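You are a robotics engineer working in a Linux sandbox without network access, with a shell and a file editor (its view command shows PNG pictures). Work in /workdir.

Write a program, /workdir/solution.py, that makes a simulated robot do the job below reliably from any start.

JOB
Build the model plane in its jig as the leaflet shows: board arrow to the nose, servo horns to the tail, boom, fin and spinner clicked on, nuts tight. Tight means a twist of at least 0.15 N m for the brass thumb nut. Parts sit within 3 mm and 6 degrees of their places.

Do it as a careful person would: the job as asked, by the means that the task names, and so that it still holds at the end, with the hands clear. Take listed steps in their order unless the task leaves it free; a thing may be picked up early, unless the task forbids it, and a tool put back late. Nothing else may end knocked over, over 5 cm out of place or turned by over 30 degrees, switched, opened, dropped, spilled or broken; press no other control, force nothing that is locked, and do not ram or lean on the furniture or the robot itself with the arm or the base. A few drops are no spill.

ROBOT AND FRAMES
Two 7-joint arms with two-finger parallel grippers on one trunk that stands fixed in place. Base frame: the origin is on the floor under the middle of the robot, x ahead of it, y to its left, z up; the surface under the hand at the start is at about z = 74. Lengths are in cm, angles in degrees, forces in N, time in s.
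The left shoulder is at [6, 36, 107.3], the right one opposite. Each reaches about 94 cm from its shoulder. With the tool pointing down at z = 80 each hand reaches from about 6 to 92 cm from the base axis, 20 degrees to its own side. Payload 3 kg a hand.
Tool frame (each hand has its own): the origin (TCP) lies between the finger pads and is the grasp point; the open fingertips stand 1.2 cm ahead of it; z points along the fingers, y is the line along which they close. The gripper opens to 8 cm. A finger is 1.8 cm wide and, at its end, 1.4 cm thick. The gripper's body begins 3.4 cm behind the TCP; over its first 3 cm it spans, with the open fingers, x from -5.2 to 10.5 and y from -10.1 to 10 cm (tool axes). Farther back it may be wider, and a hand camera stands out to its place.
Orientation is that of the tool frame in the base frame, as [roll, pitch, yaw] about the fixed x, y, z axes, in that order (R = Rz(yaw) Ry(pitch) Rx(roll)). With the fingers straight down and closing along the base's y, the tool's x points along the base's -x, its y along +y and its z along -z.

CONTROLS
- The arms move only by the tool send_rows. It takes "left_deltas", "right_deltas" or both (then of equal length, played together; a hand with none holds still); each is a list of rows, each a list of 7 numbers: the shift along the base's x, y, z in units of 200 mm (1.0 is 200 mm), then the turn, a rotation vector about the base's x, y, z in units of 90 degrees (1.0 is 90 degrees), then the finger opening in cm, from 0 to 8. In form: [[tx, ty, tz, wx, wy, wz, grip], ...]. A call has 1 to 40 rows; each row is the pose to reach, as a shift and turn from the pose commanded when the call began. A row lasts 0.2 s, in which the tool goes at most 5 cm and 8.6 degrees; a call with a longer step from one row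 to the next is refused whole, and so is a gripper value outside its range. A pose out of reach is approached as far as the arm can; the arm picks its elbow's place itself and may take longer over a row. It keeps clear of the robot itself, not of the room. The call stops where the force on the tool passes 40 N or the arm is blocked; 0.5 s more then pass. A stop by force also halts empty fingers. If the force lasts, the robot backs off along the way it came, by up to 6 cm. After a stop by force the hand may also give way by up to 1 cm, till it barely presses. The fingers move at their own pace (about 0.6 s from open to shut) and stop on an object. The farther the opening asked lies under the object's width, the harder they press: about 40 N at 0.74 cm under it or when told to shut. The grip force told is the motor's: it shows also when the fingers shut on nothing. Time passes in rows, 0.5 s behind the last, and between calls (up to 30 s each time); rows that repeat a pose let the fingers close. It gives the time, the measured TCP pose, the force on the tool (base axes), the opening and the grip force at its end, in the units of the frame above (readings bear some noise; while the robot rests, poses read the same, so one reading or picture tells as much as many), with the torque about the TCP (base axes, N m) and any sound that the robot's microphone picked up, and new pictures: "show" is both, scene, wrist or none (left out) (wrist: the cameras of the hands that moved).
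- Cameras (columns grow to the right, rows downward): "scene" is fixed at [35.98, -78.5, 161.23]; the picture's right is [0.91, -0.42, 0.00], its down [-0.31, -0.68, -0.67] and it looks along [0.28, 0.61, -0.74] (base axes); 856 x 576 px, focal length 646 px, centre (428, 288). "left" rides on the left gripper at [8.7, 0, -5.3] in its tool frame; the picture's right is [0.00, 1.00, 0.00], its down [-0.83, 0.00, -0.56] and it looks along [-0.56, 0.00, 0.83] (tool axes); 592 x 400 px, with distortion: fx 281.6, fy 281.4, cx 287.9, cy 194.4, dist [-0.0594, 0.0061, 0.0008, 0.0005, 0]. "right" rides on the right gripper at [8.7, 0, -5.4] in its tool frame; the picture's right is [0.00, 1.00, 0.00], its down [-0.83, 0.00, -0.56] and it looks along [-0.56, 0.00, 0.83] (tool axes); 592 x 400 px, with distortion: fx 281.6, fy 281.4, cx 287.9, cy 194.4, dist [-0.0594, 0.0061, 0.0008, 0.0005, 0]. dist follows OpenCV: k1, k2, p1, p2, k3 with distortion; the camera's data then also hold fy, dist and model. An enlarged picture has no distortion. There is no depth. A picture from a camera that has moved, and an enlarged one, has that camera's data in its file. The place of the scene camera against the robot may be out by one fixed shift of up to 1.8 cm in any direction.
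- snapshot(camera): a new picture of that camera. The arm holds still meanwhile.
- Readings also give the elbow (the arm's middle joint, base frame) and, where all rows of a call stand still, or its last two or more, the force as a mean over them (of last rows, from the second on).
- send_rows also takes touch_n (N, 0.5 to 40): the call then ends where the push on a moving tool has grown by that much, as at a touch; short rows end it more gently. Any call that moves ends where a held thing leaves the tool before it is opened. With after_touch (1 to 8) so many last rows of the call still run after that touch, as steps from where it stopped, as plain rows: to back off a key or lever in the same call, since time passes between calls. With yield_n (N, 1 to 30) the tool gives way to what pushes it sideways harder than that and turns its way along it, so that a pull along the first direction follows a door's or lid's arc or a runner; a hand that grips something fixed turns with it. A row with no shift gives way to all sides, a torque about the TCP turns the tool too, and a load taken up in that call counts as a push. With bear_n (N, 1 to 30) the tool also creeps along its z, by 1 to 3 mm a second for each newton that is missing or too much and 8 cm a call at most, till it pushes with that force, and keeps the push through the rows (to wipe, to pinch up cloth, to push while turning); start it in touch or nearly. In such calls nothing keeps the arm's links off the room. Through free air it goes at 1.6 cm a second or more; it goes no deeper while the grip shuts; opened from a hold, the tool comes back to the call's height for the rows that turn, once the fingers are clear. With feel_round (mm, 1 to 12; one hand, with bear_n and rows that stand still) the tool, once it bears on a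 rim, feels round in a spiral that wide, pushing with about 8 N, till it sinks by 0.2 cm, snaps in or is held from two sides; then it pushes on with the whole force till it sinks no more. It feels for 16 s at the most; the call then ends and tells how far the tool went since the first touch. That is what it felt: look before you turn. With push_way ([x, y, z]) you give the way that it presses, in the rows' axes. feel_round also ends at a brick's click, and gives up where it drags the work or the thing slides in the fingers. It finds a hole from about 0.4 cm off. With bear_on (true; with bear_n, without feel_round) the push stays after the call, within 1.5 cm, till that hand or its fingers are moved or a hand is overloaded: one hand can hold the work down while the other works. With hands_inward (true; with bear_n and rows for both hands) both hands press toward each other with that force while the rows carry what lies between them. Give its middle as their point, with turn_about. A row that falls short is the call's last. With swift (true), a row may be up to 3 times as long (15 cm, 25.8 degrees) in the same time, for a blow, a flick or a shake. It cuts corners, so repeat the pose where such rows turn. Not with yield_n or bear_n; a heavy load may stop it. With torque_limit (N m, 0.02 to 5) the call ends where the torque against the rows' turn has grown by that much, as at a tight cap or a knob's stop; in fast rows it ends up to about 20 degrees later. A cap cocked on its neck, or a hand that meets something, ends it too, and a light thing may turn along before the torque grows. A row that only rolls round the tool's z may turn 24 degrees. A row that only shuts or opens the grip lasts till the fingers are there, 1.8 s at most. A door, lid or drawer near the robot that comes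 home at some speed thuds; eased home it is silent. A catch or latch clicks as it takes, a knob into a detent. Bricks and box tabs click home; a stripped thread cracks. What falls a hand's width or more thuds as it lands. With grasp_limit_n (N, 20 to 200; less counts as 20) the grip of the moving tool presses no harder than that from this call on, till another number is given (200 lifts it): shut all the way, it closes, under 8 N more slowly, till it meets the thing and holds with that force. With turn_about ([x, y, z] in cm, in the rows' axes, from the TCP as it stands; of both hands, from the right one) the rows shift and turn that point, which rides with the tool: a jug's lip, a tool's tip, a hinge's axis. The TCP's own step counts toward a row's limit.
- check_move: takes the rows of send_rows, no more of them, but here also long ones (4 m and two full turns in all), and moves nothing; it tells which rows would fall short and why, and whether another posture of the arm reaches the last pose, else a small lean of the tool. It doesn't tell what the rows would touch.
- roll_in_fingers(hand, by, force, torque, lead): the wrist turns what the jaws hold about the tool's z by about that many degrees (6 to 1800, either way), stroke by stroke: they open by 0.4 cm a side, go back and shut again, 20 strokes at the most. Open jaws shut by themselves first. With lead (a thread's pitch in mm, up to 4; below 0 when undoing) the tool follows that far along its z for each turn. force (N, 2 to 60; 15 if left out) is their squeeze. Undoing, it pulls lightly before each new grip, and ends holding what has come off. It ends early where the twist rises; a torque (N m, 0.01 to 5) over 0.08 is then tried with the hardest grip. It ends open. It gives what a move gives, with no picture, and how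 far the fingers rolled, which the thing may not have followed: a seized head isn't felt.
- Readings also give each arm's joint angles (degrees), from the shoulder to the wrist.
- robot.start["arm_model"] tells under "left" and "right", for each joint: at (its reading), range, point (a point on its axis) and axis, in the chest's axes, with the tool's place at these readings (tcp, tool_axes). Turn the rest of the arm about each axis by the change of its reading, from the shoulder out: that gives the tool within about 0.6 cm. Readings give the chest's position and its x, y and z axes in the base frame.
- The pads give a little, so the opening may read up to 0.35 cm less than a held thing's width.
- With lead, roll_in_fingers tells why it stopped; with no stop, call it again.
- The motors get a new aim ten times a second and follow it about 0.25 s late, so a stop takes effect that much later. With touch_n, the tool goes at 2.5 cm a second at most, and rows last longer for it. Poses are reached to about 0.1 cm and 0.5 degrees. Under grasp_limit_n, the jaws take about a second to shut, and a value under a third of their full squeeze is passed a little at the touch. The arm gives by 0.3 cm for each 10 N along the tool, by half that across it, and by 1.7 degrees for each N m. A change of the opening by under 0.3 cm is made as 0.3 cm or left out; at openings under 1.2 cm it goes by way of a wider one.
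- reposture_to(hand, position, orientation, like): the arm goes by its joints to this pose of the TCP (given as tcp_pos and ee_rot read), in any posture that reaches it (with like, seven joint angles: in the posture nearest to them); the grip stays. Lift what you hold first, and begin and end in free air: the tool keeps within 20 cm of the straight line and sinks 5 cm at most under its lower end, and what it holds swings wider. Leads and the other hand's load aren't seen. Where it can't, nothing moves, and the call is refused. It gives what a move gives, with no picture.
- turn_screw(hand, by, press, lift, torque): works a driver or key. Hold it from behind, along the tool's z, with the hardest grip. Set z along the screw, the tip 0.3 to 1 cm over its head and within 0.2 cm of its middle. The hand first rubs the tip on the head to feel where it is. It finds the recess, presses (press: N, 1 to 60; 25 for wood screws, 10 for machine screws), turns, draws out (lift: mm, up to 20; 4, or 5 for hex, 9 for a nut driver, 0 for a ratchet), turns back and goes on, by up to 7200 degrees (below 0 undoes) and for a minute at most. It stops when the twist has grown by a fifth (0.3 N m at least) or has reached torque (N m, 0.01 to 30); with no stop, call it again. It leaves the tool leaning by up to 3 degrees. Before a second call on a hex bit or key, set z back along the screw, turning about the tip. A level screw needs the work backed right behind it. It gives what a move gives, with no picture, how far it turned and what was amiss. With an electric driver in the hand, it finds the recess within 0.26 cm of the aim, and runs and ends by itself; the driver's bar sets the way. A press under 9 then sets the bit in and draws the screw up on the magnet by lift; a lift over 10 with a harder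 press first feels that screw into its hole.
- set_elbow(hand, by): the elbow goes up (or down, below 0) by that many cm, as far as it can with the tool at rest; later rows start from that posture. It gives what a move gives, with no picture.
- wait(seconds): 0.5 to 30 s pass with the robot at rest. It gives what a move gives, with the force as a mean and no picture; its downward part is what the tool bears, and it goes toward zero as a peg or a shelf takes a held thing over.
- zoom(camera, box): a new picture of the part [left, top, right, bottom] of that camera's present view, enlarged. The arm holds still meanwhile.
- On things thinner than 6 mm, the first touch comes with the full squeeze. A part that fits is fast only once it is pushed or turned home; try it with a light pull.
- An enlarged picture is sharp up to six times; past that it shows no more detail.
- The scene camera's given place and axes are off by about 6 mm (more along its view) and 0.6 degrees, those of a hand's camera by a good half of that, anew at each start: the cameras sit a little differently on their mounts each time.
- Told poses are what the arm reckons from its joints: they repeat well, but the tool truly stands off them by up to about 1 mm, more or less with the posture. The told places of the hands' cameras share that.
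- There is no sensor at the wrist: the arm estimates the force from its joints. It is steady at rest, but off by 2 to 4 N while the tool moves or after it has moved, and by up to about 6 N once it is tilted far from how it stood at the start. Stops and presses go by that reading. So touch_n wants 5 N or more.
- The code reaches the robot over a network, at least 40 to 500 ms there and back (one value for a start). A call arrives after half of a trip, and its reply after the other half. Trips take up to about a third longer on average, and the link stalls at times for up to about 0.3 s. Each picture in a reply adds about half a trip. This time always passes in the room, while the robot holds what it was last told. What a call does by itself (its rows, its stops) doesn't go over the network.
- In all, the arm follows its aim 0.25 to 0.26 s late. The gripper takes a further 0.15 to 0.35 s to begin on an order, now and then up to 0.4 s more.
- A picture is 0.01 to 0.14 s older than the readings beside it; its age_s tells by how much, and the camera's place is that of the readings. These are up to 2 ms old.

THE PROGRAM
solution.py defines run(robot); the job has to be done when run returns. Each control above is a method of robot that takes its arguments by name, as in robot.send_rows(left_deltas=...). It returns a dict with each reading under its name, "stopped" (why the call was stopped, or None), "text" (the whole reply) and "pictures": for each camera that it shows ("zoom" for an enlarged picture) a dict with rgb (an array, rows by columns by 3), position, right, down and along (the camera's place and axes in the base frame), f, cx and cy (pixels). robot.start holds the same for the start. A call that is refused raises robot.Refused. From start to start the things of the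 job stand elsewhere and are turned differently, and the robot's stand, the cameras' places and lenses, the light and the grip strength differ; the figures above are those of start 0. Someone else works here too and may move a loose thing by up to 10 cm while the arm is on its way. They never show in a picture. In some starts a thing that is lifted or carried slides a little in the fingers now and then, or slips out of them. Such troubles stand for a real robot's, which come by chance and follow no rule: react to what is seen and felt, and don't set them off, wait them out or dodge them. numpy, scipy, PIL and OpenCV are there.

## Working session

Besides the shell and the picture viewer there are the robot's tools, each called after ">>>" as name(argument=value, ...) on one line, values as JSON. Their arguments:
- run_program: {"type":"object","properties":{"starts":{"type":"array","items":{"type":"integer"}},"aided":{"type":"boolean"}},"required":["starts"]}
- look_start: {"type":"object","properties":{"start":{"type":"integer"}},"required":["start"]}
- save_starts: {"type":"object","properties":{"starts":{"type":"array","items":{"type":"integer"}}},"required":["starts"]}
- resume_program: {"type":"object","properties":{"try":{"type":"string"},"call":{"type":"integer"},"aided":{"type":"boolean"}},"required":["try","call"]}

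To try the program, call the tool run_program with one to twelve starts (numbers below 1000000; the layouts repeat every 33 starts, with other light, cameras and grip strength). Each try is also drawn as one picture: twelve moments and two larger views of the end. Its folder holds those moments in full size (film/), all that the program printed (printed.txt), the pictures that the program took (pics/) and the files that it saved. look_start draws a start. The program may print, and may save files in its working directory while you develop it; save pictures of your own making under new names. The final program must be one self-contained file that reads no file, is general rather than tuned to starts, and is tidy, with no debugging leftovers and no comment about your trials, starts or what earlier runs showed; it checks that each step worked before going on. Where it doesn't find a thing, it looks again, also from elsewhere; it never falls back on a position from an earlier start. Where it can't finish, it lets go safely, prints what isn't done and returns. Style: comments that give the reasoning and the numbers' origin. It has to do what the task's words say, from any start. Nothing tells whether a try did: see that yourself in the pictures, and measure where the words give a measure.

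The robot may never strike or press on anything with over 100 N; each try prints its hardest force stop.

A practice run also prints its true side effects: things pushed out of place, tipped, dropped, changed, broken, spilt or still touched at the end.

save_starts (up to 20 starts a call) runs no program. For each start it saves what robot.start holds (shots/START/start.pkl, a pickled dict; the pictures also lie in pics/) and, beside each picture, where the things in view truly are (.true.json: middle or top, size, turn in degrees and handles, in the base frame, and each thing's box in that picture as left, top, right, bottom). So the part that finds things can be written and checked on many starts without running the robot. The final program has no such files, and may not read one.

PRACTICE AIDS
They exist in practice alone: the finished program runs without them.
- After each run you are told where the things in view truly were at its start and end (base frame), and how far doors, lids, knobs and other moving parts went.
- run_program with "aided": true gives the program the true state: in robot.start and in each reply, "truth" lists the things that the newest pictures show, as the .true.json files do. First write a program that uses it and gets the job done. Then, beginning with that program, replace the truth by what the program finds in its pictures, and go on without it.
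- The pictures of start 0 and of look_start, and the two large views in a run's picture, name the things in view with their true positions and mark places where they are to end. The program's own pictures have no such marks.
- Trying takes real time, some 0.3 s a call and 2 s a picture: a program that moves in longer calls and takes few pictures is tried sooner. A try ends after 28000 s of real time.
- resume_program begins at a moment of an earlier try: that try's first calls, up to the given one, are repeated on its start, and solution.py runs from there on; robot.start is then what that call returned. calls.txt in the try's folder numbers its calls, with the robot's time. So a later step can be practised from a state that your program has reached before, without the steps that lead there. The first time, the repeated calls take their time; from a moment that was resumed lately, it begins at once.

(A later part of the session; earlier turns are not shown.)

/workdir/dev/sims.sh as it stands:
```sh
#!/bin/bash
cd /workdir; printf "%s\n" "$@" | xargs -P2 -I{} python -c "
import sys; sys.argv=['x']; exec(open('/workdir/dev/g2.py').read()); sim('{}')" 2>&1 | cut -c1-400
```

```bash
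cd /workdir; (dev/sims.sh 043_start150 043_start141 039_start132 039_start133 039_start134 039_start135 039_start136 039_start137 039_start139 039_start140 039_start148 039_start151 039_start153 039_start154 043_start138 043_start142 043_start143 043_start144 043_start145 043_start146 043_start147 043_start149 043_start152 > sims.out 2>&1 &) ; cat src/a_geom.py src/b_kit.py
```

```text
import heapq
import itertools
import time
from functools import cached_property

import cv2
import numpy as np
from scipy.spatial import ConvexHull, cKDTree
from scipy.spatial.transform import Rotation

# ----------------------------------------------------------------------------------------------
# Poses and shapes.  Lengths are in cm, angles in degrees, poses are 4 x 4 matrices.
# ----------------------------------------------------------------------------------------------

X, Y, Z = np.eye(3)


def unit(v):
    v = np.asarray(v, float)
    return v / (np.linalg.norm(v, axis=-1, keepdims=True) + 1e-12)


def rotation(vector):
    """Rotation matrix of a rotation vector in radians."""
    return cv2.Rodrigues(np.asarray(vector, float))[0]


def spin(axis, angles):
    """Rotation matrices about one axis, for an array of angles in radians."""
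    K = np.cross(np.eye(3), axis)
    return np.eye(3) + np.sin(angles)[..., None, None] * K + (1 - np.cos(angles))[..., None, None] * (K @ K)


def rotvec(R):
    return Rotation.from_matrix(R[:3, :3]).as_rotvec()


def shift(x=0.0, y=0.0, z=0.0):
    T = np.eye(4)
    T[:3, 3] = x, y, z
    return T


def turn(axis, degrees):
    T = np.eye(4)
    T[:3, :3] = rotation(np.asarray(axis, float) * np.radians(degrees))
    return T


def pose(R, p):
    T = np.eye(4)
    T[:3, :3], T[:3, 3] = R[:3, :3], p
    return T


def inv(T):
    return pose(T[:3, :3].T, -T[:3, :3].T @ T[:3, 3])


def apply(T, points):
    return np.asarray(points, float) @ T[:3, :3].T + T[:3, 3]


def nudge(v):
    """The pose for six numbers: a shift, then a rotation vector in radians."""
    return pose(rotation(v[3:]), v[:3])


def angle_between(A, B):
    return np.degrees(np.arccos(np.clip((np.trace(A[:3, :3].T @ B[:3, :3]) - 1) / 2, -1, 1)))


def blend(A, B, s):
    """The pose that lies the fraction s of the way from A to B."""
    return pose(rotation(s * rotvec(B[:3, :3] @ A[:3, :3].T)) @ A[:3, :3], A[:3, 3] + s * (B[:3, 3] - A[:3, 3]))


def ring(x, y, z, r, n=32):
    a = np.arange(n) * 2 * np.pi / n
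    return np.c_[x + r * np.cos(a), y + r * np.sin(a), np.full(n, z)]


class Solid:
    """A convex body, given by its corners, with the name of its colour."""

    def __init__(self, points, paint, traced=True):
        self.hull = ConvexHull(np.asarray(points, float))
        self.points = self.hull.points[self.hull.vertices]
        _, first, self.face = np.unique(self.hull.equations.round(4) + 0.0, axis=0, return_index=True,
                                        return_inverse=True)
        self.planes = self.hull.equations[first]
        self.paint, self.traced = paint, traced

    def edges(self):
        """Each edge as its two ends and the normals of the two faces that meet in it."""
        hull, face = self.hull, self.face.ravel()
        for i, neighbours in enumerate(hull.neighbors):
            for k, j in enumerate(neighbours):
                if i < j and face[i] != face[j]:
                    a, b = hull.points[np.delete(hull.simplices[i], k)]
                    yield a, b, hull.equations[i, :3], hull.equations[j, :3]


def box(x0, x1, y0, y1, z0, z1, paint, radius=0.0, traced=True):
    """A block, with its edges rounded to that radius."""
    if not radius:
        return Solid(list(itertools.product((x0, x1), (y0, y1), (z0, z1))), paint, traced)
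    low, high = np.minimum([x0, y0, z0], [x1, y1, z1]), np.maximum([x0, y0, z0], [x1, y1, z1])
    octant = unit([v for v in itertools.product(range(5), repeat=3) if sum(v) == 4])
    signs = np.array(list(itertools.product((-1, 1), repeat=3)))
    return Solid(np.vstack([np.where(s > 0, high - radius, low + radius) + radius * s * octant for s in signs]),
                 paint, traced)


def lathe(x, y, profile, paint, n=32, frame=None, traced=True):
    """A round body about an upright axis, from (height, radius) pairs."""
    points = np.vstack([ring(x, y, z, r, n) for z, r in profile])
    return Solid(points if frame is None else apply(frame, points), paint, traced)


def slab(outline, z0, z1, paint, frame=None, traced=True):
    points = np.array([(x, y, z) for x, y in outline for z in (z0, z1)], float)
    return Solid(points if frame is None else apply(frame, points), paint, traced)


def mark(outline, z, paint, frame=None, up=1):
    """A flat patch on a face: a label, a stripe or the mouth of a hole."""
    points = np.array([(p[0], p[1], z) for p in outline], float)
    frame = np.eye(4) if frame is None else frame
    return apply(frame, points), up * frame[:3, 2], paint


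def hole(x, y, z, r, frame=None, up=1):
    return mark(ring(x, y, z, r, 20), z, "hole", frame, up)


def rectangle(x0, x1, y0, y1):
    return [(x0, y0), (x1, y0), (x1, y1), (x0, y1)]


class Shape:
    """A thing made of convex solids and flat marks, with its edges cut into short pieces."""

    def __init__(self, solids, marks=(), step=0.08, slack=0.03):
        self.solids, self.marks, self.slack = list(solids), list(marks), slack
        self.planes = np.vstack([s.planes for s in self.solids])
        self.starts = np.cumsum([0] + [len(s.planes) for s in self.solids[:-1]])
        self.points = np.vstack([s.points for s in self.solids])
        low, high = self.points.min(0), self.points.max(0)
        self.middle, self.size = (low + high) / 2, high - low
        self.radius = np.linalg.norm(self.points - self.middle, axis=1).max()
        edges = [(*e, i) for i, s in enumerate(self.solids) if s.traced for e in s.edges()]
        edges += [(a, b, normal, normal, -1) for points, normal, _ in self.marks
                  for a, b in zip(points, np.roll(points, 1, 0))]
        self.at = np.zeros((0, 3))
        if edges:
            self._cut(*(np.array(column) for column in zip(*edges)), step)

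    def _cut(self, a, b, n1, n2, owner, step):
        length = np.linalg.norm(b - a, axis=1)
        count = np.ceil(length / step).astype(int)
        i = np.repeat(np.arange(len(a)), count)
        s = (np.arange(len(i)) - np.repeat(np.cumsum(count) - count, count) + 0.5) / count[i]
        at, n1, n2 = a[i] + s[:, None] * (b - a)[i], n1[i], n2[i]
        # Where another solid lies on one of its faces, an edge is a seam or a soft inner corner.
        seam = (self.depth(at + 0.004 * n1 - 0.004 * unit(n2 - n1 * np.sum(n1 * n2, 1, keepdims=True))) > 0) \
            | (self.depth(at + 0.004 * n2 - 0.004 * unit(n1 - n2 * np.sum(n1 * n2, 1, keepdims=True))) > 0)
        keep = ~seam
        self.at, self.n1, self.n2, i = at[keep], n1[keep], n2[keep], i[keep]
        self.along, self.length, self.owner = unit(b - a)[i], (length / count)[i], owner[i]
        # Faces that meet at under 28 degrees stand for a curved surface: only its outline shows.
        self.smooth = (np.sum(self.n1 * self.n2, 1) > 0.88) & (self.owner >= 0)

    def surface(self, spacing):
        """Points strewn evenly over the outside, with their normals and paints."""
        points, normals, paints = [], [], []
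        for solid in self.solids:
            a, b, c = solid.hull.points[solid.hull.simplices].transpose(1, 0, 2)
            area = np.cumsum(np.linalg.norm(np.cross(b - a, c - a), axis=1)) / 2
            k = np.arange(np.ceil(area[-1] / spacing ** 2)) + 0.5
            i = np.searchsorted(area, k / len(k) * area[-1])
            # Steps by the powers of the plastic number fill a square without clumps.
            uv = k[:, None] * (0.754878, 0.569840) % 1
            uv = np.where(uv.sum(1, keepdims=True) > 1, 1 - uv, uv)
            points.append(a[i] + uv[:, :1] * (b - a)[i] + uv[:, 1:] * (c - a)[i])
            normals.append(solid.hull.equations[i, :3])
            paints += [solid.paint] * len(i)
        points, normals, paints = np.vstack(points), np.vstack(normals), np.array(paints, object)
        for outline, normal, paint in self.marks:
            flat = np.delete(np.arange(3), np.abs(normal).argmax())
            for i in np.flatnonzero((np.abs((points - outline[0]) @ normal) < 0.01) & (normals @ normal > 0.9)):
                if cv2.pointPolygonTest(outline[:, flat].astype(np.float32), tuple(points[i, flat]), False) >= 0:
                    paints[i] = paint
        outside = self.depth(points + 0.02 * normals) < 0
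        return points[outside], normals[outside], paints[outside]

    @cached_property
    def cloud(self):
        """Points on faces and edges, close enough that no corner of a finger slips far between them."""
        points = np.vstack([self.points, self.at, self.surface(max(0.3, self.radius / 40))[0]])
        return points[np.unique(np.floor(points / 0.3), axis=0, return_index=True)[1]]

    def depth(self, points):
        """How deep each point lies in the shape; negative outside, and then never an overestimate of the gap."""
        out = np.empty(len(points))
        for k in range(0, len(points), 2000):
            heights = points[k:k + 2000] @ self.planes[:, :3].T + self.planes[:, 3]
            out[k:k + 2000] = -np.maximum.reduceat(heights, self.starts, axis=1).min(1)
        return out

    def hides(self, eye, points, grown=-0.012):
        """Which points the shape, grown by that much, hides from the eye (all in the shape's frame)."""
        rays = points - eye
        s = np.clip((self.middle - eye) @ rays.T / np.sum(rays * rays, 1), 0, 1)
        near = np.flatnonzero(np.linalg.norm(eye + s[:, None] * rays - self.middle, axis=1) < self.radius + grown + 0.1)
        hidden = np.zeros(len(points), bool)
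        if len(near):
            slope = (rays[near] @ self.planes[:, :3].T).astype(np.float32)
            slope[slope == 0] = 1e-9
            t = -(self.planes[:, :3] @ eye + self.planes[:, 3] - grown).astype(np.float32) / slope
            enter = np.maximum.reduceat(np.where(slope < 0, t, 0), self.starts, axis=1)
            leave = np.minimum.reduceat(np.where(slope > 0, t, 1), self.starts, axis=1)
            hidden[near] = (np.maximum(enter, 0) < np.minimum(leave, 1)).any(1)
        return hidden


# ----------------------------------------------------------------------------------------------
# The kit.  All sizes were measured by fitting these shapes to enlarged pictures from several sides.
# The plane's frame has its origin on the table under the tray's middle, x to the nose, y to port.
# A part's own axes are the plane's when it is mounted; motor, propeller and spinner have z along the shaft.
# ----------------------------------------------------------------------------------------------

SIDES = (-1, 1)
FLOOR, PAD_TOP, SHAFT_Z = 6.85, 7.325, 8.75


def peg(x, y, r, z0, z1, paint="white"):
    return lathe(x, y, [(z0, r), (z1 - 0.15, r), (z1, r - 0.1)], paint, 16)


def disc(z0, z1, r, chamfer, paint):
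    return lathe(0, 0, [(z0, r - chamfer), (z0 + chamfer, r), (z1 - chamfer, r), (z1, r - chamfer)], paint)


def pocket(x, y, a, b, top):
    """Four walls with a lead-in, round an opening of half sizes a and b."""
    walls = []
    for k in range(4):
        near, wide = (a, b + 0.27) if k % 2 == 0 else (b, a)
        section = ((near, FLOOR), (near + 0.27, FLOOR), (near + 0.27, top), (near + 0.12, top), (near, top - 0.19))
        walls.append(Solid(apply(shift(x, y) @ turn(Z, 90 * k), [(u, v, z) for v in (-wide, wide) for u, z in section]),
                           "white"))
    return walls


def fuselage_shape():
    solids = [box(-12.9, 12.9, -4.4, 4.4, 6.58, FLOOR, "white", traced=False),
              box(-17.4, -13, -1.2, 1.2, 6.58, PAD_TOP, "white"),
              box(13, 16, -2.3, 2.3, 6.58, FLOOR, "white"),
              box(14.83, 15.76, -0.69, 0.69, FLOOR, 7.32, "white"),
              box(12.7, 13, -2.0, 2.0, 9.13, 9.95, "white"),
              *pocket(-10.4, 0, 1.15, 2.05, 7.45), *pocket(9.2, 0, 3.15, 1.55, 7.65)]
    for s in SIDES:
        solids += [box(-13, 13, s * 4.22, s * 4.5, 6.58, 9.13, "white"),
                   box(s * 12.72, s * 13, -4.22, 4.22, 6.58, 9.13, "white"),
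                   box(0.31, 5.5, s * 4.5, s * 6.5, 6.58, PAD_TOP, "white"),
                   box(12.7, 13.96, s * 2.0, s * 2.3, FLOOR, 9.95, "white"),
                   box(13.58, 13.96, s * 1.49, s * 2.0, FLOOR, 9.95, "white"),
                   peg(1.8, s * 1.8, 0.2, FLOOR, 9.255), peg(-1.8, s * 1.8, 0.2, FLOOR, 9.255),
                   peg(1.6, s * 5.5, 0.3, PAD_TOP, 9.3), peg(4.0, s * 5.5, 0.29, PAD_TOP, 12.16),
                   peg(-15.21 + s, 0, 0.3, PAD_TOP, 8.95), *pocket(-5.8, s * 1.7, 1.45, 0.71, 7.85)]
    return Shape(solids, step=0.12)


def jig_shape():
    solids = [box(-30, 14, -3, 3, 0, 0.75, "wood"), box(-0.8, 2.2, -14.6, 14.6, 0, 0.74, "wood"),
              box(-29.4, -28.2, -1.6, 1.6, 0.75, 7.3, "wood"), box(-16, -14.8, -1.2, 1.2, 0.75, 6.58, "wood")]
    for s in SIDES:
        solids += [box(-0.8, 2.2, s * 13.4, s * 14.6, 0.74, 7.3, "wood"),
                   box(s * 11.6, s * 12.8, -5.2, 5.2, 0.75, 6.58, "wood")]
        for t in SIDES:
            solids += [box(s * 11.6, s * 12.8, t * 4.5, t * 5.2, 6.58, 7.66, "wood"),
                       box(s * 12.8, s * 13.6, t * 2.8, t * 4.2, 5.2, 7.66, "wood")]
    return Shape(solids, step=0.2)


def through(places, top, r):
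    """Both mouths of holes that go right through."""
    return [hole(x, y, z, r, up=up) for x, y in places for z, up in ((top, 1), (0, -1))]


def sheet(root, tip, z0, z1, frame=None, edging=0.78):
    """A cardboard panel and its black leading edge, from (trailing x, leading x, span) at root and tip."""
    (t0, l0, y0), (t1, l1, y1) = root, tip
    along = unit([l1 - l0, y1 - y0])
    inward = edging * np.sign(y1 - y0) * np.array([-along[1], along[0]])
    strip = [(l0, y0), (l1, y1), tuple(np.array([l1, y1]) + inward), (l0 - edging / abs(along[1]), y0)]
    marks = [mark(strip, z, "black", frame, up) for z, up in ((z1, 1), (z0, -1))]
    return slab([(t0, y0), (l0, y0), (l1, y1), (t1, y1)], z0, z1, "card", frame), marks


def wing_shape(s, paint):
    panel, marks = sheet((-6.2, 2.65, s * 0.9), (-5.68, -0.87, s * 13.55), 0, 0.3, edging=0.92)
    tip = [(-5.77, s * 11.22), (-1.17, s * 11.22), (-1.93, s * 13.55), (-5.68, s * 13.55)]
    return Shape([box(-2.4, 2.4, -0.9, 0.9, 0, 3.0, "grey"), panel],
                 marks + [mark(tip, 0.3, paint)] + through([(-1.2, 0), (1.2, 0)], 3.0, 0.34), step=0.12)


def tailplane_shape():
    (a, marks_a), (b, marks_b) = (sheet((-2.61, 2.66, s * 0.8), (-2.61, 0.27, s * 7.61), 0, 0.3) for s in SIDES)
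    return Shape([box(-2.2, 2.2, -0.8, 0.8, 0, 1.2, "grey"), a, b],
                 marks_a + marks_b + through([(-1.2, 0), (1.2, 0)], 1.2, 0.3), step=0.1)


def fin_shape():
    panel, marks = sheet((-2.2, 2.22, 1.4), (-3.0, -0.76, 8.0), -0.15, 0.15, turn(X, 90))
    return Shape([box(-2.2, 2.2, -0.9, 0.9, 0, 1.4, "grey"), panel],
                 marks + [hole(s * 1.2, 0, 0, 0.3, up=-1) for s in SIDES])


def boom_shape():
    return Shape([box(-2, 2, -1, 1, 0, 2, "orange"), box(-11.42, -2, -0.7, 0.7, 0, 1.4, "orange"),
                  box(-15.8, -11.42, -1, 1, 0, 1.4, "orange")]
                 + [peg(-13.6 + 1.2 * s, 0, 0.25, 1.4, 3.8, "orange") for s in SIDES],
                 through([(-1, 0), (1, 0)], 2, 0.34), step=0.1)


def board_shape():
    arrow = [(-0.18, -0.3), (0.92, -0.3), (0.92, -0.9), (2.32, 0), (0.92, 0.9), (0.92, 0.3), (-0.18, 0.3)]
    return Shape([box(-2.5, 2.5, -2.5, 2.5, 0, 0.16, "mint"), box(-1.7, -0.5, -0.6, 0.6, 0.16, 0.28, "black")]
                 + [box(-1.1, 1.1, s * 2.0, s * 2.5, 0.16, 1.1, "black") for s in SIDES],
                 [mark(arrow, 0.16, "red")] + through([(1.8 * s, 1.8 * t) for s in SIDES for t in SIDES], 0.16, 0.255))


def servo_shape():
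    return Shape([box(-1.4, 1.4, -0.65, 0.65, 0, 2.6, "slate"), box(-1.95, 1.95, -0.64, 0.64, 1.85, 2.05, "slate"),
                  lathe(-0.7, 0, [(2.6, 0.62), (3.0, 0.62)], "slate"), lathe(0.1, 0, [(2.6, 0.3), (2.9, 0.3)], "slate"),
                  lathe(-0.7, 0, [(3.0, 0.45), (3.58, 0.45)], "white"), box(-2.48, -0.7, -0.28, 0.28, 3.36, 3.55, "white")],
                 [mark(rectangle(-1, 1, 0.6, 1.5), s * 0.65, "white", turn(X, 90), s) for s in SIDES], step=0.06)


def motor_shape():
    return Shape([box(-1.9, 1.9, -1.9, 1.9, 0, 0.4, "black"), lathe(0, 0, [(0.4, 1.4), (2.82, 1.4), (3.0, 1.2)], "red"),
                  lathe(0, 0, [(3.0, 0.6), (3.35, 0.6)], "steel"), peg(0, 0, 0.25, 3.35, 5.48, "steel")])


def propeller_shape():
    # Stations along a blade: radius, half chord, and how far the twist lifts one edge.
    stations = [(0.65, 0.4, 0.18), (1.6, 0.6, 0.27), (2.8, 0.82, 0.34), (4.0, 0.85, 0.29), (5.3, 0.74, 0.21),
                (6.5, 0.55, 0.13), (7.1, 0.39, 0.07), (7.58, 0.1, 0.02)]
    solids = [lathe(0, 0, [(0, 0.75), (1, 0.75)], "black")]
    for s in SIDES:
        solids += [Solid([(s * x, s * e * w, 0.52 + e * lift + t) for x, w, lift in pair for e in SIDES
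                          for t in (-0.03, 0.03)], "yellow" if pair[0][0] > 6 else "black")
                   for pair in zip(stations, stations[1:])]
    return Shape(solids, through([(0, 0)], 1, 0.29))


def spinner_shape():
    profile = [(0, 1.1), (1.16, 1.1), (1.7, 1.01), (2.2, 0.8), (2.6, 0.52), (2.8, 0.28), (2.88, 0.05)]
    return Shape([lathe(0, 0, profile, "white")], [hole(0, 0, 0, 0.29, up=-1)], step=0.05)


def nut_shape():
    return Shape([disc(0.35, 1.3, 1.2, 0.05, "brass"), lathe(0, 0, [(0, 0.7), (0.35, 0.7)], "brass")],
                 through([(0, 0)], 1.3, 0.387), step=0.05)


def spacer_shape():
    return Shape([disc(0, 1.3, 0.6, 0.05, "blue")], through([(0, 0)], 1.3, 0.286), step=0.04)


def battery_shape():
    return Shape([box(-3.1, 3.1, -1.5, 1.5, 0, 2.2, "yellow", 0.25)],
                 [mark(rectangle(-2.22, 2.22, -1.11, 1.11), 2.2, "label")])


def receiver_shape():
    return Shape([box(-1.1, 1.1, -2, 2, 0, 1.8, "purple", 0.15)])


def bridge_shape():
    return Shape([box(-1.3, 1.3, -6.7, 6.7, 0, 0.79, "orange")], through([(0, -5.5), (0, 5.5)], 0.79, 0.36))


FUSELAGE, JIG = fuselage_shape(), jig_shape()
SIDEWAYS = turn(Z, 90) @ turn(X, 90)
# The leaflet is an A3 sheet that leans back by 32 degrees on a stand; its origin is the middle of its foot.
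LEAFLET = Shape([slab([(0, 0), (15.74, 25.19), (18.5, 0)], -21, 21, "white", SIDEWAYS)], step=0.3)
# What may stand on the next bench, which begins 55 cm ahead of the tray's middle.
NEXT_BENCH = Shape([box(58, 80, -40, 45, 0, 7, "blue"), box(58, 80, 15, 45, 7, 28, "blue")], step=1.0)
```

```bash
cd /workdir; cat src/h_bench.py
```

```text
# ----------------------------------------------------------------------------------------------
# The bench: what stands where, and free moves between those things.
# ----------------------------------------------------------------------------------------------

STAND = Shape(FUSELAGE.solids + JIG.solids, step=0.2)


def looking(arm, eye, at, up):
    """The tool pose that puts the arm's camera at `eye`, looking at a point, with the picture's top toward `up`."""
    along = unit(np.subtract(at, eye))
    right = unit(np.cross(along, up))
    return pose(np.c_[right, np.cross(along, right), along], eye) @ inv(arm.mount @ arm.camera.error)


class Bench:
    def __init__(self, robot):
        self.robot = robot
        self.arms = [Arm(robot, side) for side in ("left", "right")]
        for arm in self.arms:
            arm.neighbour = self.other(arm).parked_balls()
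        self.plane, self.leaflet, self.parts = None, None, [Part(kind) for kind in KIT]
        self.random = np.random.default_rng(0)

    def things(self, *but):
        fixed = [(FUSELAGE, self.plane), (JIG, self.plane), (NEXT_BENCH, self.plane), (LEAFLET, self.leaflet)]
        return [(shape, T) for shape, T in fixed + [(p.shape, p.T) for p in self.parts if p not in but] if T is not None]

    def obstacles(self, *but):
        return Obstacles(self.plane, self.things(*but))

    def log(self, *words):
        print(*words)

    def other(self, arm):
        return self.arms[arm is self.arms[0]]

    def room(self, arm, T, q, obstacles, opening, load=None):
        """The least gap round an arm in this posture, while the other is parked; `load` is (shape, pose in the tool)."""
        # The arm's balls are generous, and the fingertips end 1.2 cm ahead of the TCP.
        gaps = [*obstacles.hand_gaps(T, opening), T[2, 3] - self.plane[2, 3] - 1.2, obstacles.arm_gap(arm, q) + 2.5]
        if load is not None:
            shape, place = load[0], T @ load[1]
            gaps += [obstacles.gap(shape, place), apply(place, shape.points)[:, 2].min() - self.plane[2, 3]]
        return min(gaps)

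    def way_out(self, arm, T, start, *among, spare=2.0):
        """The nearest pose and posture with that much room to spare that a straight line leads to from these, or None."""
        least = self.room(arm, T, start, *among)
        if least >= spare:
            return T, start
        back, aside = -T[:3, 2], self.plane[:3, 1] * np.sign(apply(inv(self.plane), T[:3, 3])[1])
        for way in unit([Z, Z + back, back, Z + aside, Z + 3 * aside, Z + unit(arm.chain.shoulder - T[:3, 3])]):
            q = start
            for distance in (0.6, 1.3, *np.arange(2.1, 18, 1.2)):
                here, last = shift(*distance * way) @ T, q
                q = arm.chain.posture(here, last, 1)[0]
                room = -1 if q is None or np.abs(q - last).max() > 25 else self.room(arm, here, q, *among)
                if room >= spare:
                    return here, q
                if room < min(least - 0.05, 0.25) - (2 - spare) / 4:
                    break
        return None

    def route(self, arm, start, end, *among, spare=2.0):
        """Poses and postures that lead from start to end, or None.  The first and the last leg are straight; between
        them the arm goes by its joints, on a path that is known to about a cm, and as low as there is room."""
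        def raised(T, q, z):
            # Far out, the arm can only rise by drawing in as well.
            for back in (0, 3, 6, 10):
                high = shift(*back * unit((arm.chain.shoulder - T[:3, 3]) * (1, 1, 0)) + (0, 0, z - T[2, 3])) @ T
                posture = arm.chain.posture(high, q)[0]
                if posture is not None:
                    return high, posture
            return None, None

        first = self.way_out(arm, *start, *among, spare=spare)
        last = self.room(arm, *end, *among) > -0.2 and self.way_out(arm, *end, *among, spare=spare)
        for z in self.plane[2, 3] + np.array([0, 12, 16, 20, 25, 30, 36]) if first and last else ():
            way = [first] + [raised(T, q, z) for T, q in (first, last) if z > T[2, 3] + 1] + [last]
            if all(q is not None for _, q in way):
                path = np.vstack([np.linspace(a, b, int(np.abs(b - a)[:6].sum() / 3 + abs(b - a)[6] / 8) + 2)
                                  for (_, a), (_, b) in zip(way, way[1:])])
                if all(self.room(arm, arm.chain.forward(q), q, *among) > spare - 0.5 for k in range(5) for q in path[k::5]):
                    return way + [end]
        return None

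    def way(self, arm, T, q, part):
        """A route from where the arm is.  Moves are planned with 2 cm to spare; some of that may be used up
        where things turn out a little otherwise."""
        among = self.obstacles(part), arm.gap, None if part is None else (part.shape, part.in_hand)
        routes = (self.route(arm, (arm.tool, arm.q), (T, q), *among, spare=spare) for spare in (2.0, 1.5) if q is not None)
        return next(filter(None, routes), None)

    def travel(self, arm, T, q=None, part=None):
        """Takes the arm, and the part that it may hold, through free air to the pose T; if need be by the parking place."""
        q = arm.chain.posture(T)[0] if q is None else q
        way = self.way(arm, T, q, part)
        if not way and q is not None and T is not arm.parking:
            self.park(arm, part)
            arm.jaws(arm.opening if part else 8)
            way = self.way(arm, T, q, part)
        if not way:
            raise Trouble(f"no free way for the {arm.side} arm")
        if way[0][0] is not arm.tool:
            arm.go(way[0][0])
        for place, posture in way[1:-1]:
            arm.swing_to(posture, place)
        arm.go(T)

    def park(self, arm, part=None):
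        """Where the map shows no way out, the hand feels its way back along its fingers, and then upward."""
        if not arm.is_parked:
            for retreat in (-arm.tool[:3, 2], Z, Z):
                if self.way(arm, arm.parking, arm.parked, part):
                    break
                arm.feel(shift(*4 * retreat) @ arm.aim, 8, 0.6)
            self.travel(arm, arm.parking, arm.parked, part)

    def find_jig(self, pictures):
        """The plane's frame, from the jig's wood and then from the edges of jig and fuselage."""
        views = [View(picture, []) for picture in pictures]
        wood = Pattern(Shape(JIG.solids + [box(-13, 13, -4.5, 4.5, 6.58, 9.13, "lid")]), np.eye(4), "wood", 700)
        # The task gives the table's height; the jig stands before the robot with the nose to its right.
        trials = np.array(list(itertools.product(range(40, 86, 2), range(-30, 41, 2), np.radians(range(-110, -69, 8)))))
        right, seen = wood.agreement(views, trials, TABLE)
        best = trials[np.argmax(right - 0.4 * seen)]
        _, share, T = max(wood.search(views, best, TABLE, best[2:]), default=(0, 0, np.eye(4)))
        fit = Fit(STAND, T, pictures, (1, 1, 0.3, 1e-3, 1e-3, 3), 1.2)
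        return fit.T if share > 0.45 and fit.support > 0.42 else None

    def stations(self, arm):
        """Where the camera takes stock: over both sides of the jig, then close to the fuselage from three sides."""
        s = 1 if arm.side == "right" else -1
        outer, inner, mid = 37 * s - 3, 12 * s - 3, 3 * s
        return [((outer, -19, 40), (outer, -15, 0), -Y), ((inner, -19, 40), (inner, -15, 0), -Y),
                ((mid, -11, 27), (mid, 0, 8), -Y), ((mid + 11 * s, 0, 27), (mid, 0, 8), s * X),
                ((mid, 10, 27), (mid, 0, 8), Y), ((inner, 16, 36), (inner, 13, 0), Y), ((outer, 16, 36), (outer, 13, 0), Y)]

    def look_from(self, arm, eye, at, up):
        """Takes the camera there, or as far toward there as the arm goes with ease; returns whether it went."""
        obstacles = self.obstacles()
        for back, rise in sorted(itertools.product(np.arange(0, 20, 2.5), (0, 4, 8)), key=sum):
            T = looking(arm, eye + back * unit((arm.chain.shoulder - eye) * (1, 1, 0)) + rise * Z, at, up)
            q, strain = arm.chain.posture(T)
            if strain < 4 and self.room(arm, T, q, obstacles, arm.gap) >= 2 \
                    and self.route(arm, (arm.aim, arm.q), (T, q), obstacles, arm.gap):
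                self.travel(arm, T, q)
                return True
        return False

    def look_round(self, point, radius=None):
        """Yields pictures of a place from three sides: whole ones, or else enlarged to that radius."""
        arm = min(self.arms, key=lambda arm: np.linalg.norm(arm.chain.shoulder - point))
        self.park(self.other(arm))
        arm.jaws(8)
        for angle in (0, 80, -80):
            side = apply(turn(Z, angle), unit((arm.chain.shoulder - point) * (1, 1, 0)))
            if self.look_from(arm, point + 28 * Z + 11 * side, point, side):
                yield arm.picture(point, radius) if radius else arm.picture()

    def survey(self, round):
        """Pictures of the whole table.  Later rounds look from aside, behind and under what hid a thing before."""
        pictures, aside = [], np.array([(0, 0, 0), (7, -9, -2), (-7, 5, -2)][round])
        for arm in self.arms:
            self.park(self.other(arm))
            arm.jaws(8)
            for eye, at, up in self.stations(arm):
                if self.look_from(arm, *apply(self.plane, [eye + aside, at]), self.plane[:3, :3] @ up):
                    pictures.append(arm.picture())
        return pictures

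    def calibrate(self, pictures):
        """Finds the plane's frame and both cameras' true mounts from the fuselage as each picture shows it."""
        cameras = [arm.camera for arm in self.arms]
        for slack in (2.0, 0.5, 0.3):
            # The task gives the mounts' scatter, and that the table is level and at z = 74.
            spread = np.r_[9, 9, 0.1, 1e-5, 1e-5, 1, np.tile([0.4, 0.4, 0.6, 0.007, 0.007, 0.007], 2)]
            so_far = np.r_[0, 0, self.plane[2, 3] - TABLE, 0, 0, 0,
                           np.ravel([(camera.error[:3, 3], rotvec(camera.error)) for camera in cameras])]
            sightings = []
            for picture in pictures:
                fit = Fit(STAND, self.plane, [picture], (1, 1, 1, 1, 1, 1), slack, pivot=self.plane[:3, 3])
                if fit.support > 0.5 and fit.count > 150:
                    # A camera that truly sits elsewhere shows the fuselage moved the other way.
                    M = inv(fit.frame) @ picture.T
                    by_mount = np.block([[M[:3, :3], np.cross(M[:3, 3], M[:3, :3], axis=0)], [np.zeros((3, 3)), M[:3, :3]]])
                    J = np.hstack([np.eye(6)] + [-by_mount * (picture.camera is camera) for camera in cameras])
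                    # The arm's own reckoning is off by some 0.6 mm and 0.08 degrees, differently in each posture.
                    wobble = by_mount @ np.diag([0.06] * 3 + [0.0014] * 3)
                    sightings.append((J, fit.moved, np.linalg.inv(fit.covariance + wobble @ wobble.T)))
            step = np.zeros(18)
            for k in range(4):
                H, b = np.diag(spread ** -2), -so_far / spread ** 2
                for J, moved, weight in sightings:
                    rest = moved - J @ step
                    weight = weight / (1 + rest @ weight @ rest / 12) if k else weight
                    H, b = H + J.T @ weight @ J, b + J.T @ weight @ moved
                step = np.linalg.solve(H, b)
            self.plane = shift(*step[:3]) @ self.plane @ turn(Z, np.degrees(step[5]))
            for camera, error in zip(cameras, step[6:].reshape(2, 6)):
                camera.error = camera.error @ nudge(error)
        self.log("cal", len(sightings), show(self.plane), [show(c.error) for c in cameras], "rest", np.std([(m - J @ step)[:3] for J, m, _ in sightings], 0))
        return all(sum(J[:, k:k + 6].any() for J, _, _ in sightings) >= 3 for k in (6, 12))

    def find_leaflet(self, pictures):
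        """The leaflet's pose: its face is white, and it stands behind the jig."""
        views = [View(picture, [(STAND, self.plane)]) for picture in pictures]
        face = apply(turn(X, 58), [(x, y, 0) for x in np.arange(-20.5, 21) for y in (0.5, 1.5, 3)]
                     + [(s * 20.5, y, 0) for s in SIDES for y in range(4, 14)])
        beside = [(x, y, 0) for x in np.arange(-20.5, 21) for y in (-0.5, -1.5)] \
            + [(s * x, y, 0) for s in SIDES for x in (21.5, 22.5) for y in np.arange(0, 4, 0.4)]
        trials = [self.plane @ shift(x, y, 0) @ turn(Z, a) for x in range(-12, 9) for y in np.arange(17, 31, 0.5) for a in range(-6, 7, 2)]
        contrast = np.zeros(len(trials))
        for points, sign in ((face, 1), (beside, -1)):
            points = np.array([apply(T, points) for T in trials])
            white, seen = np.sum([view.sample(0, points) for view in views], 0).sum(2)
            contrast += sign * white / (seen + 1)
        fit = Fit(LEAFLET, trials[contrast.argmax()], pictures, (1, 1, 0.05, 0.1, 0.1, 2), 1.0, others=[(STAND, self.plane)],
                  region=lambda points: points[:, 1] < 0.63 * points[:, 2] + 0.1)
        self.log("leaflet", contrast.max(), fit.support, show(inv(self.plane) @ fit.T))
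        return fit.T if contrast.max() > 0.15 and fit.support > 0.6 else None

    def on_table(self, point):
        x, y, _ = apply(inv(self.plane), point)
        return -64 < x < 54 and -43 < y < 43

    def settle(self, part, T, pictures, slack, aloft=False):
        """Fits a part to the edges in these pictures.  Only if it is `aloft` may its height and slant change."""
        near = [p for p in pictures if p.inside(p.project(apply(T, part.shape.cloud[::7])), 4).any()]
        near = sorted(near, key=lambda p: -p.scale(T[:3, 3]))[:5]
        yaw = 60 * slack / part.shape.radius
        rise, tilt = (slack, yaw) if aloft else (0.05, 4 if part.kind is SPINNER else 0.1)
        fit = Fit(part.shape, T, near, (slack, slack, rise, tilt, tilt, yaw), slack, others=self.things(part))
        fit.T = part.kind.levelled(fit.T)
        return fit

    def locate(self, parts, pictures, dropped=False):
        """Looks for these parts in the pictures; returns whether all were found.  The others are left without a pose."""
        for part in parts:
            part.T = None
        views, table = [View(picture, self.things()) for picture in pictures], self.plane[2, 3]
        for kind in dict.fromkeys(part.kind for part in parts):
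            wanted = [part for part in parts if part.kind is kind]
            patterns = itertools.chain(*kind.patterns[:None if dropped else kind.usual])
            found = [(merit, share, T, apply(T, kind.shape.middle))
                     for merit, share, T in candidates(patterns, views, table, self.on_table) if share > 0.45]
            places = []
            while found and len(places) < len(wanted) + 3:
                # Colours tell the place; whether it is this part, and which way it lies, its edges tell better.
                most, _, _, middle = found[0]
                here = [np.linalg.norm(f[3] - middle) < max(0.5 * kind.shape.radius, 1.0) for f in found]
                rivals = []
                for merit, share, T, _ in itertools.compress(found, here):
                    if merit >= most - 0.4 * abs(most) and len(rivals) < 6 and not any(kind.same(T, other, 0.5, 8) for _, other in rivals):
                        rivals.append((share, T))
                found = [f for f, taken in zip(found, here) if not taken]
                if kind is SPINNER:
                    # Its shaded end isn't white, so the colours don't tell which way it points.
                    rivals += [(rivals[0][0], kind.grounded(shift(*middle) @ S @ kind.rests[0] @ shift(*-kind.shape.middle), table))
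                               for S in spins(12)]
                fits = [(self.settle(wanted[0], T, pictures, 1.0 if kind is SPINNER else 0.6), share) for share, T in rivals]
                if not places and max(fit.support for fit, _ in fits) < 0.55:
                    # Grey faces look much like the table, which can put the colours' guess over a cm off.
                    fits += [(self.settle(wanted[0], T, pictures, 1.5), share - 0.1) for share, T in rivals[:3]]
                places.append(max(((fit.proof + 0.6 * share + 0.4 * min(most, 1), fit) for fit, share in fits), key=lambda f: f[0]))
                self.log(f"{kind.name:18s} merit {most:.2f}", " ".join(f"{s:.2f}/{f.proof:.2f}" for f, s in fits), show(places[-1][1].T))
            for _, fit in sorted(places, key=lambda f: -f[0]):
                if wanted and fit.proof > 0.4 and self.obstacles().gap(kind.shape, fit.T) > -0.4:
                    wanted.pop(0).T = kind.grounded(fit.T, table)
                    for view in views:
                        view.strike(kind.shape, fit.T)
        return all(part.T is not None for part in parts)

    def aloft(self, part, pictures):
        """Poses in which a part's colours show on or against other things, at any height and slant."""
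        kind, near = part.kind, self.obstacles(part).tree
        views = [View(picture, self.things(part)) for picture in pictures]
        for view in views:
            twins = [(p.shape, p.T) for p in self.parts if p.T is not None and p is not part and p.kind.keys[0] == kind.keys[0]]
            view.hidden = view.picture.covered(twins + view.picture.hand, 2)
        patterns = [Pattern(kind.shape, rest, key, side=side) for rest in kind.rests for key in kind.keys for side in kind.halves]
        # Among these levels are the jig's foot and the tray's floor.
        found = [(merit, T, pattern) for pattern in patterns if pattern.shows for z in np.arange(0.75, 14, 1.22)
                 for merit, _, T in candidates([pattern], views, self.plane[2, 3] + z, lambda at: near.query(at)[0] < kind.shape.radius + 1)]
        best = []
        for _, T, pattern in sorted(found, key=lambda f: -f[0]):
            if len(best) < 24 and not any(kind.same(T, other, 2, 25) for other, _ in best):
                best.append((T, pattern))
        return [T for start, pattern in best for T in (start, pattern.slanted(views, start, self.random)[1])]
```

```bash
cd /workdir; sed -n 1,300p src/j_job.py
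```

```text
# ----------------------------------------------------------------------------------------------
# The job: taking parts, setting them down or in place, and checking each of these.
# ----------------------------------------------------------------------------------------------

# With fewer edge points than these in view, a part counts as hidden.
FEW = 40


class Job(Planner):
    def take_stock(self):
        """Finds the jig, the leaflet and the parts, and how the cameras truly sit."""
        self.plane = self.find_jig([Picture(self.robot.start["pictures"][arm.side], arm.camera, fingers(arm.tool, arm.gap))
                                    for arm in self.arms])
        # Nothing on the bench is higher than the leaflet's 25 cm, so these moves need no map.
        for x, y, z in ((46, 24, 112), (38, 26, 122), (56, 28, 116)):
            if self.plane is None:
                for arm, s in zip(self.arms, (1, -1)):
                    T = shift(x, s * y, z) @ DOWN
                    arm.swing_to(arm.chain.posture(T)[0], T)
                self.plane = self.find_jig([arm.picture() for arm in self.arms])
        if self.plane is None:
            raise Trouble("the jig wasn't found")
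        pictures = []
        for round in range(3):
            pictures += self.survey(round)
            if self.calibrate(pictures):
                self.leaflet = self.find_leaflet(pictures)
                self.locate([part for part in self.parts if part.T is None], pictures, dropped=round > 0)
                if self.leaflet is not None and all(part.T is not None for part in self.parts):
                    return
        if self.leaflet is None:
            raise Trouble("the fuselage and the leaflet didn't both show clearly")

    def views(self, arm, part, T, near):
        """Pictures of a part in the pose T: a close one round the point `near`, and a whole one if the part is large."""
        if part.shape.radius < 4:
            return [arm.picture(apply(T, part.shape.middle), part.shape.radius + 0.3)]
        return [arm.picture(near, 3.0), arm.picture()]

    def lies_free(self, part, pictures):
        """Whether the part shows clearly on the table in these pictures, and leans on nothing."""
        return self.locate([part], pictures, dropped=True) and self.settle(part, part.T, pictures, 0.3).support > 0.5 \
            and self.obstacles(part).gap(part.shape, part.T) > 0.3

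    def proud(self, step, T):
        """How far out a part in the pose T stands on its pegs or in its pocket; None if it doesn't stand there."""
        seat, out = self.target(step)
        proud = (T - seat)[:3, 3] @ out
        return proud if -0.4 < proud < step.lead - 0.3 and step.kind.same(T, shift(*proud * out) @ seat, 0.3, 8) else None

    def lies_otherwise(self, step, pictures):
        """Whether the step's part is found where a fall may have left it: in its place, on the jig or the plane,
        or where it showed only weakly on the table.  The likeliest places get a close look from three sides."""
        part, (seat, out), table = step.part, self.target(step), self.plane[2, 3]
        guesses = [] if part.T is None else [part.T]
        guesses += [shift(*cm * out) @ seat for cm in np.arange(0, step.lead + 0.5, 0.5)] + self.aloft(part, pictures)
        fits = sorted((self.settle(part, T, pictures, 0.7, True) for T in guesses), key=lambda fit: -fit.proof)
        part.T = None
        twins = [other.T for other in self.parts if other.kind is part.kind and other.T is not None]
        fits = [fit for fit in fits if fit.proof > 0.33 and not any(part.kind.same(fit.T, T, 0.6, 181) for T in twins)]
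        for _ in range(3):
            if not fits:
                break
            middle = apply(fits[0].T, part.shape.middle)
            here = [fit for fit in fits if part.kind.same(fit.T, fits[0].T, 1 + part.shape.radius / 2, 181)]
            fits, close = [fit for fit in fits if fit not in here], list(self.look_round(middle, part.shape.radius + 1))
            best = max((self.settle(part, fit.T, close, 0.6, True) for fit in here[:12]), key=lambda fit: fit.proof)
            best = self.settle(part, best.T, close, 0.3, True)
            proud, flat = self.proud(step, best.T), part.kind.settled(best.T, table)
            self.log("  aloft", part.kind.name, f"{here[0].proof:.2f} {best.proof:.2f}/{best.count}", show(inv(self.plane) @ best.T), proud, self.obstacles(part).gap(part.shape, best.T))
            if best.proof > 0.45:
                if proud is not None:
                    part.T, part.pushes = shift(*proud * out) @ part.kind.nearest(seat, best.T), 1
                else:
                    part.T = flat if part.kind.same(best.T, flat, 0.3, 6) else best.T
                return True
        return False

    def search(self, step):
        """Looks for a part that isn't where it was thought to be: round where it was last, then all over the table."""
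        part, pictures = step.part, []
        for picture in () if part.last_seen is None else self.look_round(np.r_[part.last_seen[:2], self.plane[2, 3]]):
            pictures.append(picture)
            if len(pictures) > 1 and self.lies_free(part, pictures):
                return
        for round in range(4):
            if pictures and self.lies_otherwise(step, pictures):
                return
            pictures = self.survey(round) if round < 3 else []
            if pictures and self.lies_free(part, pictures):
                return
        raise Failure(f"the {part.kind.name} wasn't found")

    def sight(self, arm, part, move, T, slack):
        """The pose of a part that is about to be taken, from a close look; it was thought to be T."""
        site = move.site
        fit = self.settle(part, T, self.views(arm, part, T, apply(T, site)), slack)
        self.log("  sight", f"{fit.support:.2f}/{fit.count}", fit.moved[:3], np.degrees(fit.moved[3:]))
        if fit.count < FEW or part.pushes and fit.support < 0.45:
            # The plane is in the camera's way, or a part in its place shows edge on: what was seen before has to do.
            fit.T = T
        elif fit.support < 0.45:
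            part.lose(apply(T, part.shape.middle))
            raise Trouble("it isn't where it was")
        if part.kind.round and abs(T[2, 2]) > 0.7:
            # A round part shows no turn about its axis.
            fit.T = shift(*(apply(fit.T, site) - apply(T, site))) @ T
        part.T = part.kind.grounded(part.kind.nearest(fit.T, T), apply(T, part.shape.points)[:, 2].min())
        # The slant of a small round part is hard to see, and matters little.
        if not part.kind.same(part.T, T, 0.8 * slack, (25 if part.kind.round else 10) * slack):
            raise Trouble("it has moved a little")
        return part.T

    def close_in(self, arm, tool):
        arm.go(tool @ shift(0, 0, -3.0))
        left = np.linalg.norm(arm.feel(tool, 8, 0.4))
        if left > 0.25:
            self.touches.append(tool[:3, 3])
            raise Trouble(f"the hand touched something {left:.1f} cm early")

    def approach(self, part, move):
        """Brings the open hand to a part.  As that may be moved meanwhile, it is looked at again on the way."""
        arm = move.arm
        self.park(self.other(arm))
        self.travel(arm, *move.hover)
        arm.jaws(move.opening)
        T = self.sight(arm, part, move, move.source, 0.5)
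        if isinstance(move, Push):
            T = shift(*apply(T, move.site) - apply(move.source, move.site)) @ move.source
        if min(self.obstacles(part).hand_gaps(T @ move.hold, move.opening)) < -0.1:
            raise Trouble("it lies a little otherwise, and leaves no room for that grip")
        self.close_in(arm, T @ move.hold)

    def take(self, part, move):
        """Grips a part, after a last look just before the jaws shut."""
        arm, site = move.arm, move.site
        self.approach(part, move)
        self.sight(arm, part, move, part.T, 0.35)
        # Cardboard buckles under the jaws' full force.  Along its chord even their least limit, 20 N, dents it,
        # which draws its holes together; jaws that are only asked for 0.35 cm less than its length press with 11 N.
        chordwise = part.kind.card and move.grip.axis == 0
        arm.shut(20 if move.grip.askew or part.kind.card else 200, move.grip.thickness - 0.35 if chordwise else 0)
        self.log("  shut", "gap %.2f of %.2f" % (arm.gap, move.grip.width), arm.reply[arm.side + "_grasp_force"])
        # The pads give by up to 0.35 cm, and a round part sinks into their grooves.
        if not (arm.holds and move.grip.thickness - 0.55 < arm.gap < move.grip.width + 0.15):
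            raise Trouble(f"the jaws shut to {arm.gap:.1f} cm, not {move.grip.thickness:.1f} cm")
        # Shutting centres the part between the pads and turns its faces square to them.
        off = apply(inv(arm.tool) @ part.T, site) - apply(inv(move.hold), site)
        part.in_hand = shift(*off * (1, 0, 1)) @ inv(move.hold)

    def check_hold(self, arm, part, pictures):
        """Measures how the part sits in the fingers, and returns whether it was in view for that.
        It can slide along the pads and turn about their normal."""
        T, others = arm.tool @ part.in_hand, self.things(part)
        firm = Fit(part.shape, T, pictures, (0.07, 0.06, 0.07, 0.7, 1.0, 0.7), 0.25, arm.tool, arm.tool[:3, 3], others)
        slid = Fit(part.shape, T, pictures, (0.5, 0.06, 0.5, 1.0, 10, 1.0), 1.0, arm.tool, arm.tool[:3, 3], others)
        fit = slid if slid.support > firm.support + 0.06 else firm
        self.log("  hold", f"{firm.support:.2f} {slid.support:.2f}/{firm.count}", firm.moved[:3], np.degrees(firm.moved[3:]), slid.moved[:3], np.degrees(slid.moved[3:]))
        if firm.count < FEW:
            return False
        if fit.support < 0.4:
            raise Trouble("it doesn't show in the fingers as it should")
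        part.in_hand = inv(arm.tool) @ fit.T
        return True

    def base_seen(self, step, pictures, part_pose):
        """How far off these pictures show what the step's part goes on: this takes out the arm's own error."""
        base, where = step.on and step.on.part, self.target(step)[0][:3, 3]
        shape, T = (base.shape, base.T) if base else (FUSELAGE, self.plane)
        others = [thing for thing in self.things(step.part, base) if thing[0] is not shape] + [(step.kind.shape, part_pose)]
        fit = Fit(shape, T, pictures, (0.12, 0.12, 0.1, *[0.7 if base else 0.2] * 3), 0.3, pivot=where, others=others)
        self.log("  base", f"{fit.support:.2f}/{fit.count}", fit.moved[:3], np.degrees(fit.moved[3:]), np.sqrt(np.diag(fit.covariance))[:3] * 10)
        return fit.T @ inv(T) if fit.support > 0.35 else np.eye(4)

    def let_go(self, arm, part, opening):
        part.T, part.in_hand = arm.tool @ part.in_hand, None
        arm.jaws(opening)
        arm.back_off(HOVER / 2)

    def set_down(self, part, move, T):
        """Sets the held part down on the table, in about the pose T."""
        arm = move.arm
        self.travel(arm, shift(0, 0, 3) @ T @ move.hold, part=part)
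        self.check_hold(arm, part, self.views(arm, part, arm.tool @ part.in_hand, arm.tool[:3, 3]))
        tool = part.kind.grounded(T @ move.hold @ part.in_hand, self.plane[2, 3] + 0.04) @ inv(part.in_hand)
        arm.go(shift(0, 0, 0.8) @ tool, 1.0)
        left = np.linalg.norm(arm.feel(tool))
        self.log("  down", left)
        if left > 0.5:
            self.touches.append(tool[:3, 3])
            raise Trouble(f"it touched something {left:.1f} cm over the table")
        self.let_go(arm, part, move.release)
        part.T = part.kind.settled(part.T, self.plane[2, 3])

    def draw_out(self, part, move):
        """Draws the held part along and lets it go.  How it lies then is left to a new look."""
        arm = move.arm
        arm.go(shift(0, 0, move.LIFT) @ arm.aim)
        left = arm.feel(move.goal @ inv(move.source) @ arm.aim, 8, 0.6)
        self.log("  drawn", left)
        arm.feel(shift(0, 0, -move.LIFT) @ arm.aim)
        self.let_go(arm, part, move.release)
        self.park(arm)
        part.lose(apply(part.T, part.shape.middle))

    def shove(self, part, push, stick=None):
        """Pushes a part along, gently, with the finger or stick that stands behind it.  It is left to a new look."""
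        arm, start = push.arm, push.arm.aim
        left = arm.feel(push.goal @ inv(push.source) @ start, 8, 0.6)
        self.log("  pushed", left)
        part.T = arm.aim @ inv(start) @ part.T
        try:
            arm.go(shift(*-0.4 * push.way) @ arm.aim, 0.4)
            arm.back_off(HOVER / 2)
            self.park(arm, stick)
        finally:
            part.lose(apply(part.T, part.shape.middle))

    def rake(self, arm, stick, part):
        """Pushes a part out of its corner with the long part that was just taken."""
        self.park(arm, stick)
        self.check_hold(arm, stick, self.views(arm, stick, arm.tool @ stick.in_hand, arm.tool[:3, 3]))
        push = self.push(part, [arm], 0.05, (stick.shape, stick.in_hand))
        if push:
            self.log(part.kind.name, "rake", describe(push))
            self.travel(arm, *push.hover, part=stick)
            self.close_in(arm, push.source @ push.hold)
            self.shove(part, push, stick)

    def push_in(self, arm, tool, out, searching):
        """Pushes against `out`, if need be feeling round for the holes; returns how far the hand then is from `tool`."""
        arm.bear(-out, 12, **({"feel_round": 3} if searching else {}))
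        self.log("  on", "left %.2f" % ((arm.tool - tool)[:3, 3] @ out), apply(inv(tool), arm.tool[:3, 3]), arm.force, arm.clicked, said(arm))
        return (arm.tool - tool)[:3, 3] @ out

    def insert(self, step, move):
        """Brings the held part onto its pegs or into its pocket, aiming by pictures that show both."""
        arm, part = move.arm, step.part
        seat, out = self.target(step)
        self.travel(arm, *move.above, part=part)
        for attempt in range(3):
            pictures = self.views(arm, part, arm.tool @ part.in_hand, arm.tool[:3, 3])
            pictures += [arm.picture(seat[:3, 3] + step.lead / 2 * out, 4.5)] if len(pictures) < 2 else []
            if not self.check_hold(arm, part, pictures):
                # The propeller's blade can stand between camera and spinner; from farther out it doesn't.
                self.travel(arm, shift(*6 * out) @ move.above[0], part=part)
                self.check_hold(arm, part, self.views(arm, part, arm.tool @ part.in_hand, arm.tool[:3, 3]))
                self.travel(arm, *move.above, part=part)
            goal = self.base_seen(step, pictures, arm.tool @ part.in_hand) @ move.goal
            tool, way = goal @ inv(part.in_hand), np.linalg.norm(move.put.out) - 1
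            arm.go(shift(*(way + 0.4) * out) @ tool, 0.4)
            left = -arm.feel(tool) @ out
            self.log("  in", "left %.2f of %.2f" % (left, way), arm.force, (arm.reply["stopped"] or "")[:60], arm.clicked)
            if left > 0.15 and step.fix != "thread":
                # It stands on the tips of its pegs, or only rubs on them.
                left = self.push_in(arm, tool, out, left > way - 0.45)
                if 1.4 < left < way - 0.45:
                    # A wing meets its second peg 2.9 cm after the first.
                    left = self.push_in(arm, tool, out, True)
            # A nut sinks 0.4 cm over the stud's tip before it meets the thread.
            if left < way - (0.25 if step.fix == "thread" else 0.45):
                return
            arm.go(shift(*(way + 1) * out) @ tool, 0.5)
        raise Trouble("it doesn't go in")

    def press(self, arm, step):
        """Pushes the held part home; one that has to click, harder each time till it does."""
        if arm.opening and step.fix == "click":
            arm.shut(20)
        for newtons in (14, 22, 30) if step.fix == "click" else (8,):
            arm.bear(-self.target(step)[1], newtons)
            self.log("  press", newtons, arm.tool[:3, 3], arm.force, said(arm))
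            if arm.clicked:
                break

    def tighten(self, arm):
        """Runs a nut down its 1 mm thread.  0.25 N m leaves room for the wrist's error over the 0.15 asked for."""
        for _ in range(6):
            reply = arm.call("roll_in_fingers", hand=arm.side, by=1800, force=15, torque=0.25, lead=1.0)
            arm.aim, arm.opening, arm.grasp = arm.tool, arm.gap, None
            self.log("  roll", arm.tool[:3, 3], arm.gap, said(arm))
            if reply["stopped"]:
                return "torque asked" in reply["stopped"]
        return False

    def check_seat(self, arm, step, fast):
        """Looks at the part in its place, and returns how far out it stands along its way in.
        One that was heard or felt to be `fast` is there even if it shows badly."""
        part, (seat, out) = step.part, self.target(step)
        axes = pose(np.c_[unit(np.cross(self.plane[:3, 1], out)), self.plane[:3, 1], out], (0, 0, 0))
        felt = (part.T - seat)[:3, 3] @ out
        for back in (0, 6):
            if back:
                self.travel(arm, shift(*back * out) @ arm.aim)
            pictures = self.views(arm, part, part.T, seat[:3, 3])
            pictures += [arm.picture(seat[:3, 3], 4.5)] if len(pictures) < 2 else []
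            drift = self.base_seen(step, pictures, part.T)
            home, others = drift @ part.kind.nearest(seat, part.T), [(shape, drift @ T) for shape, T in self.things(part)]
```

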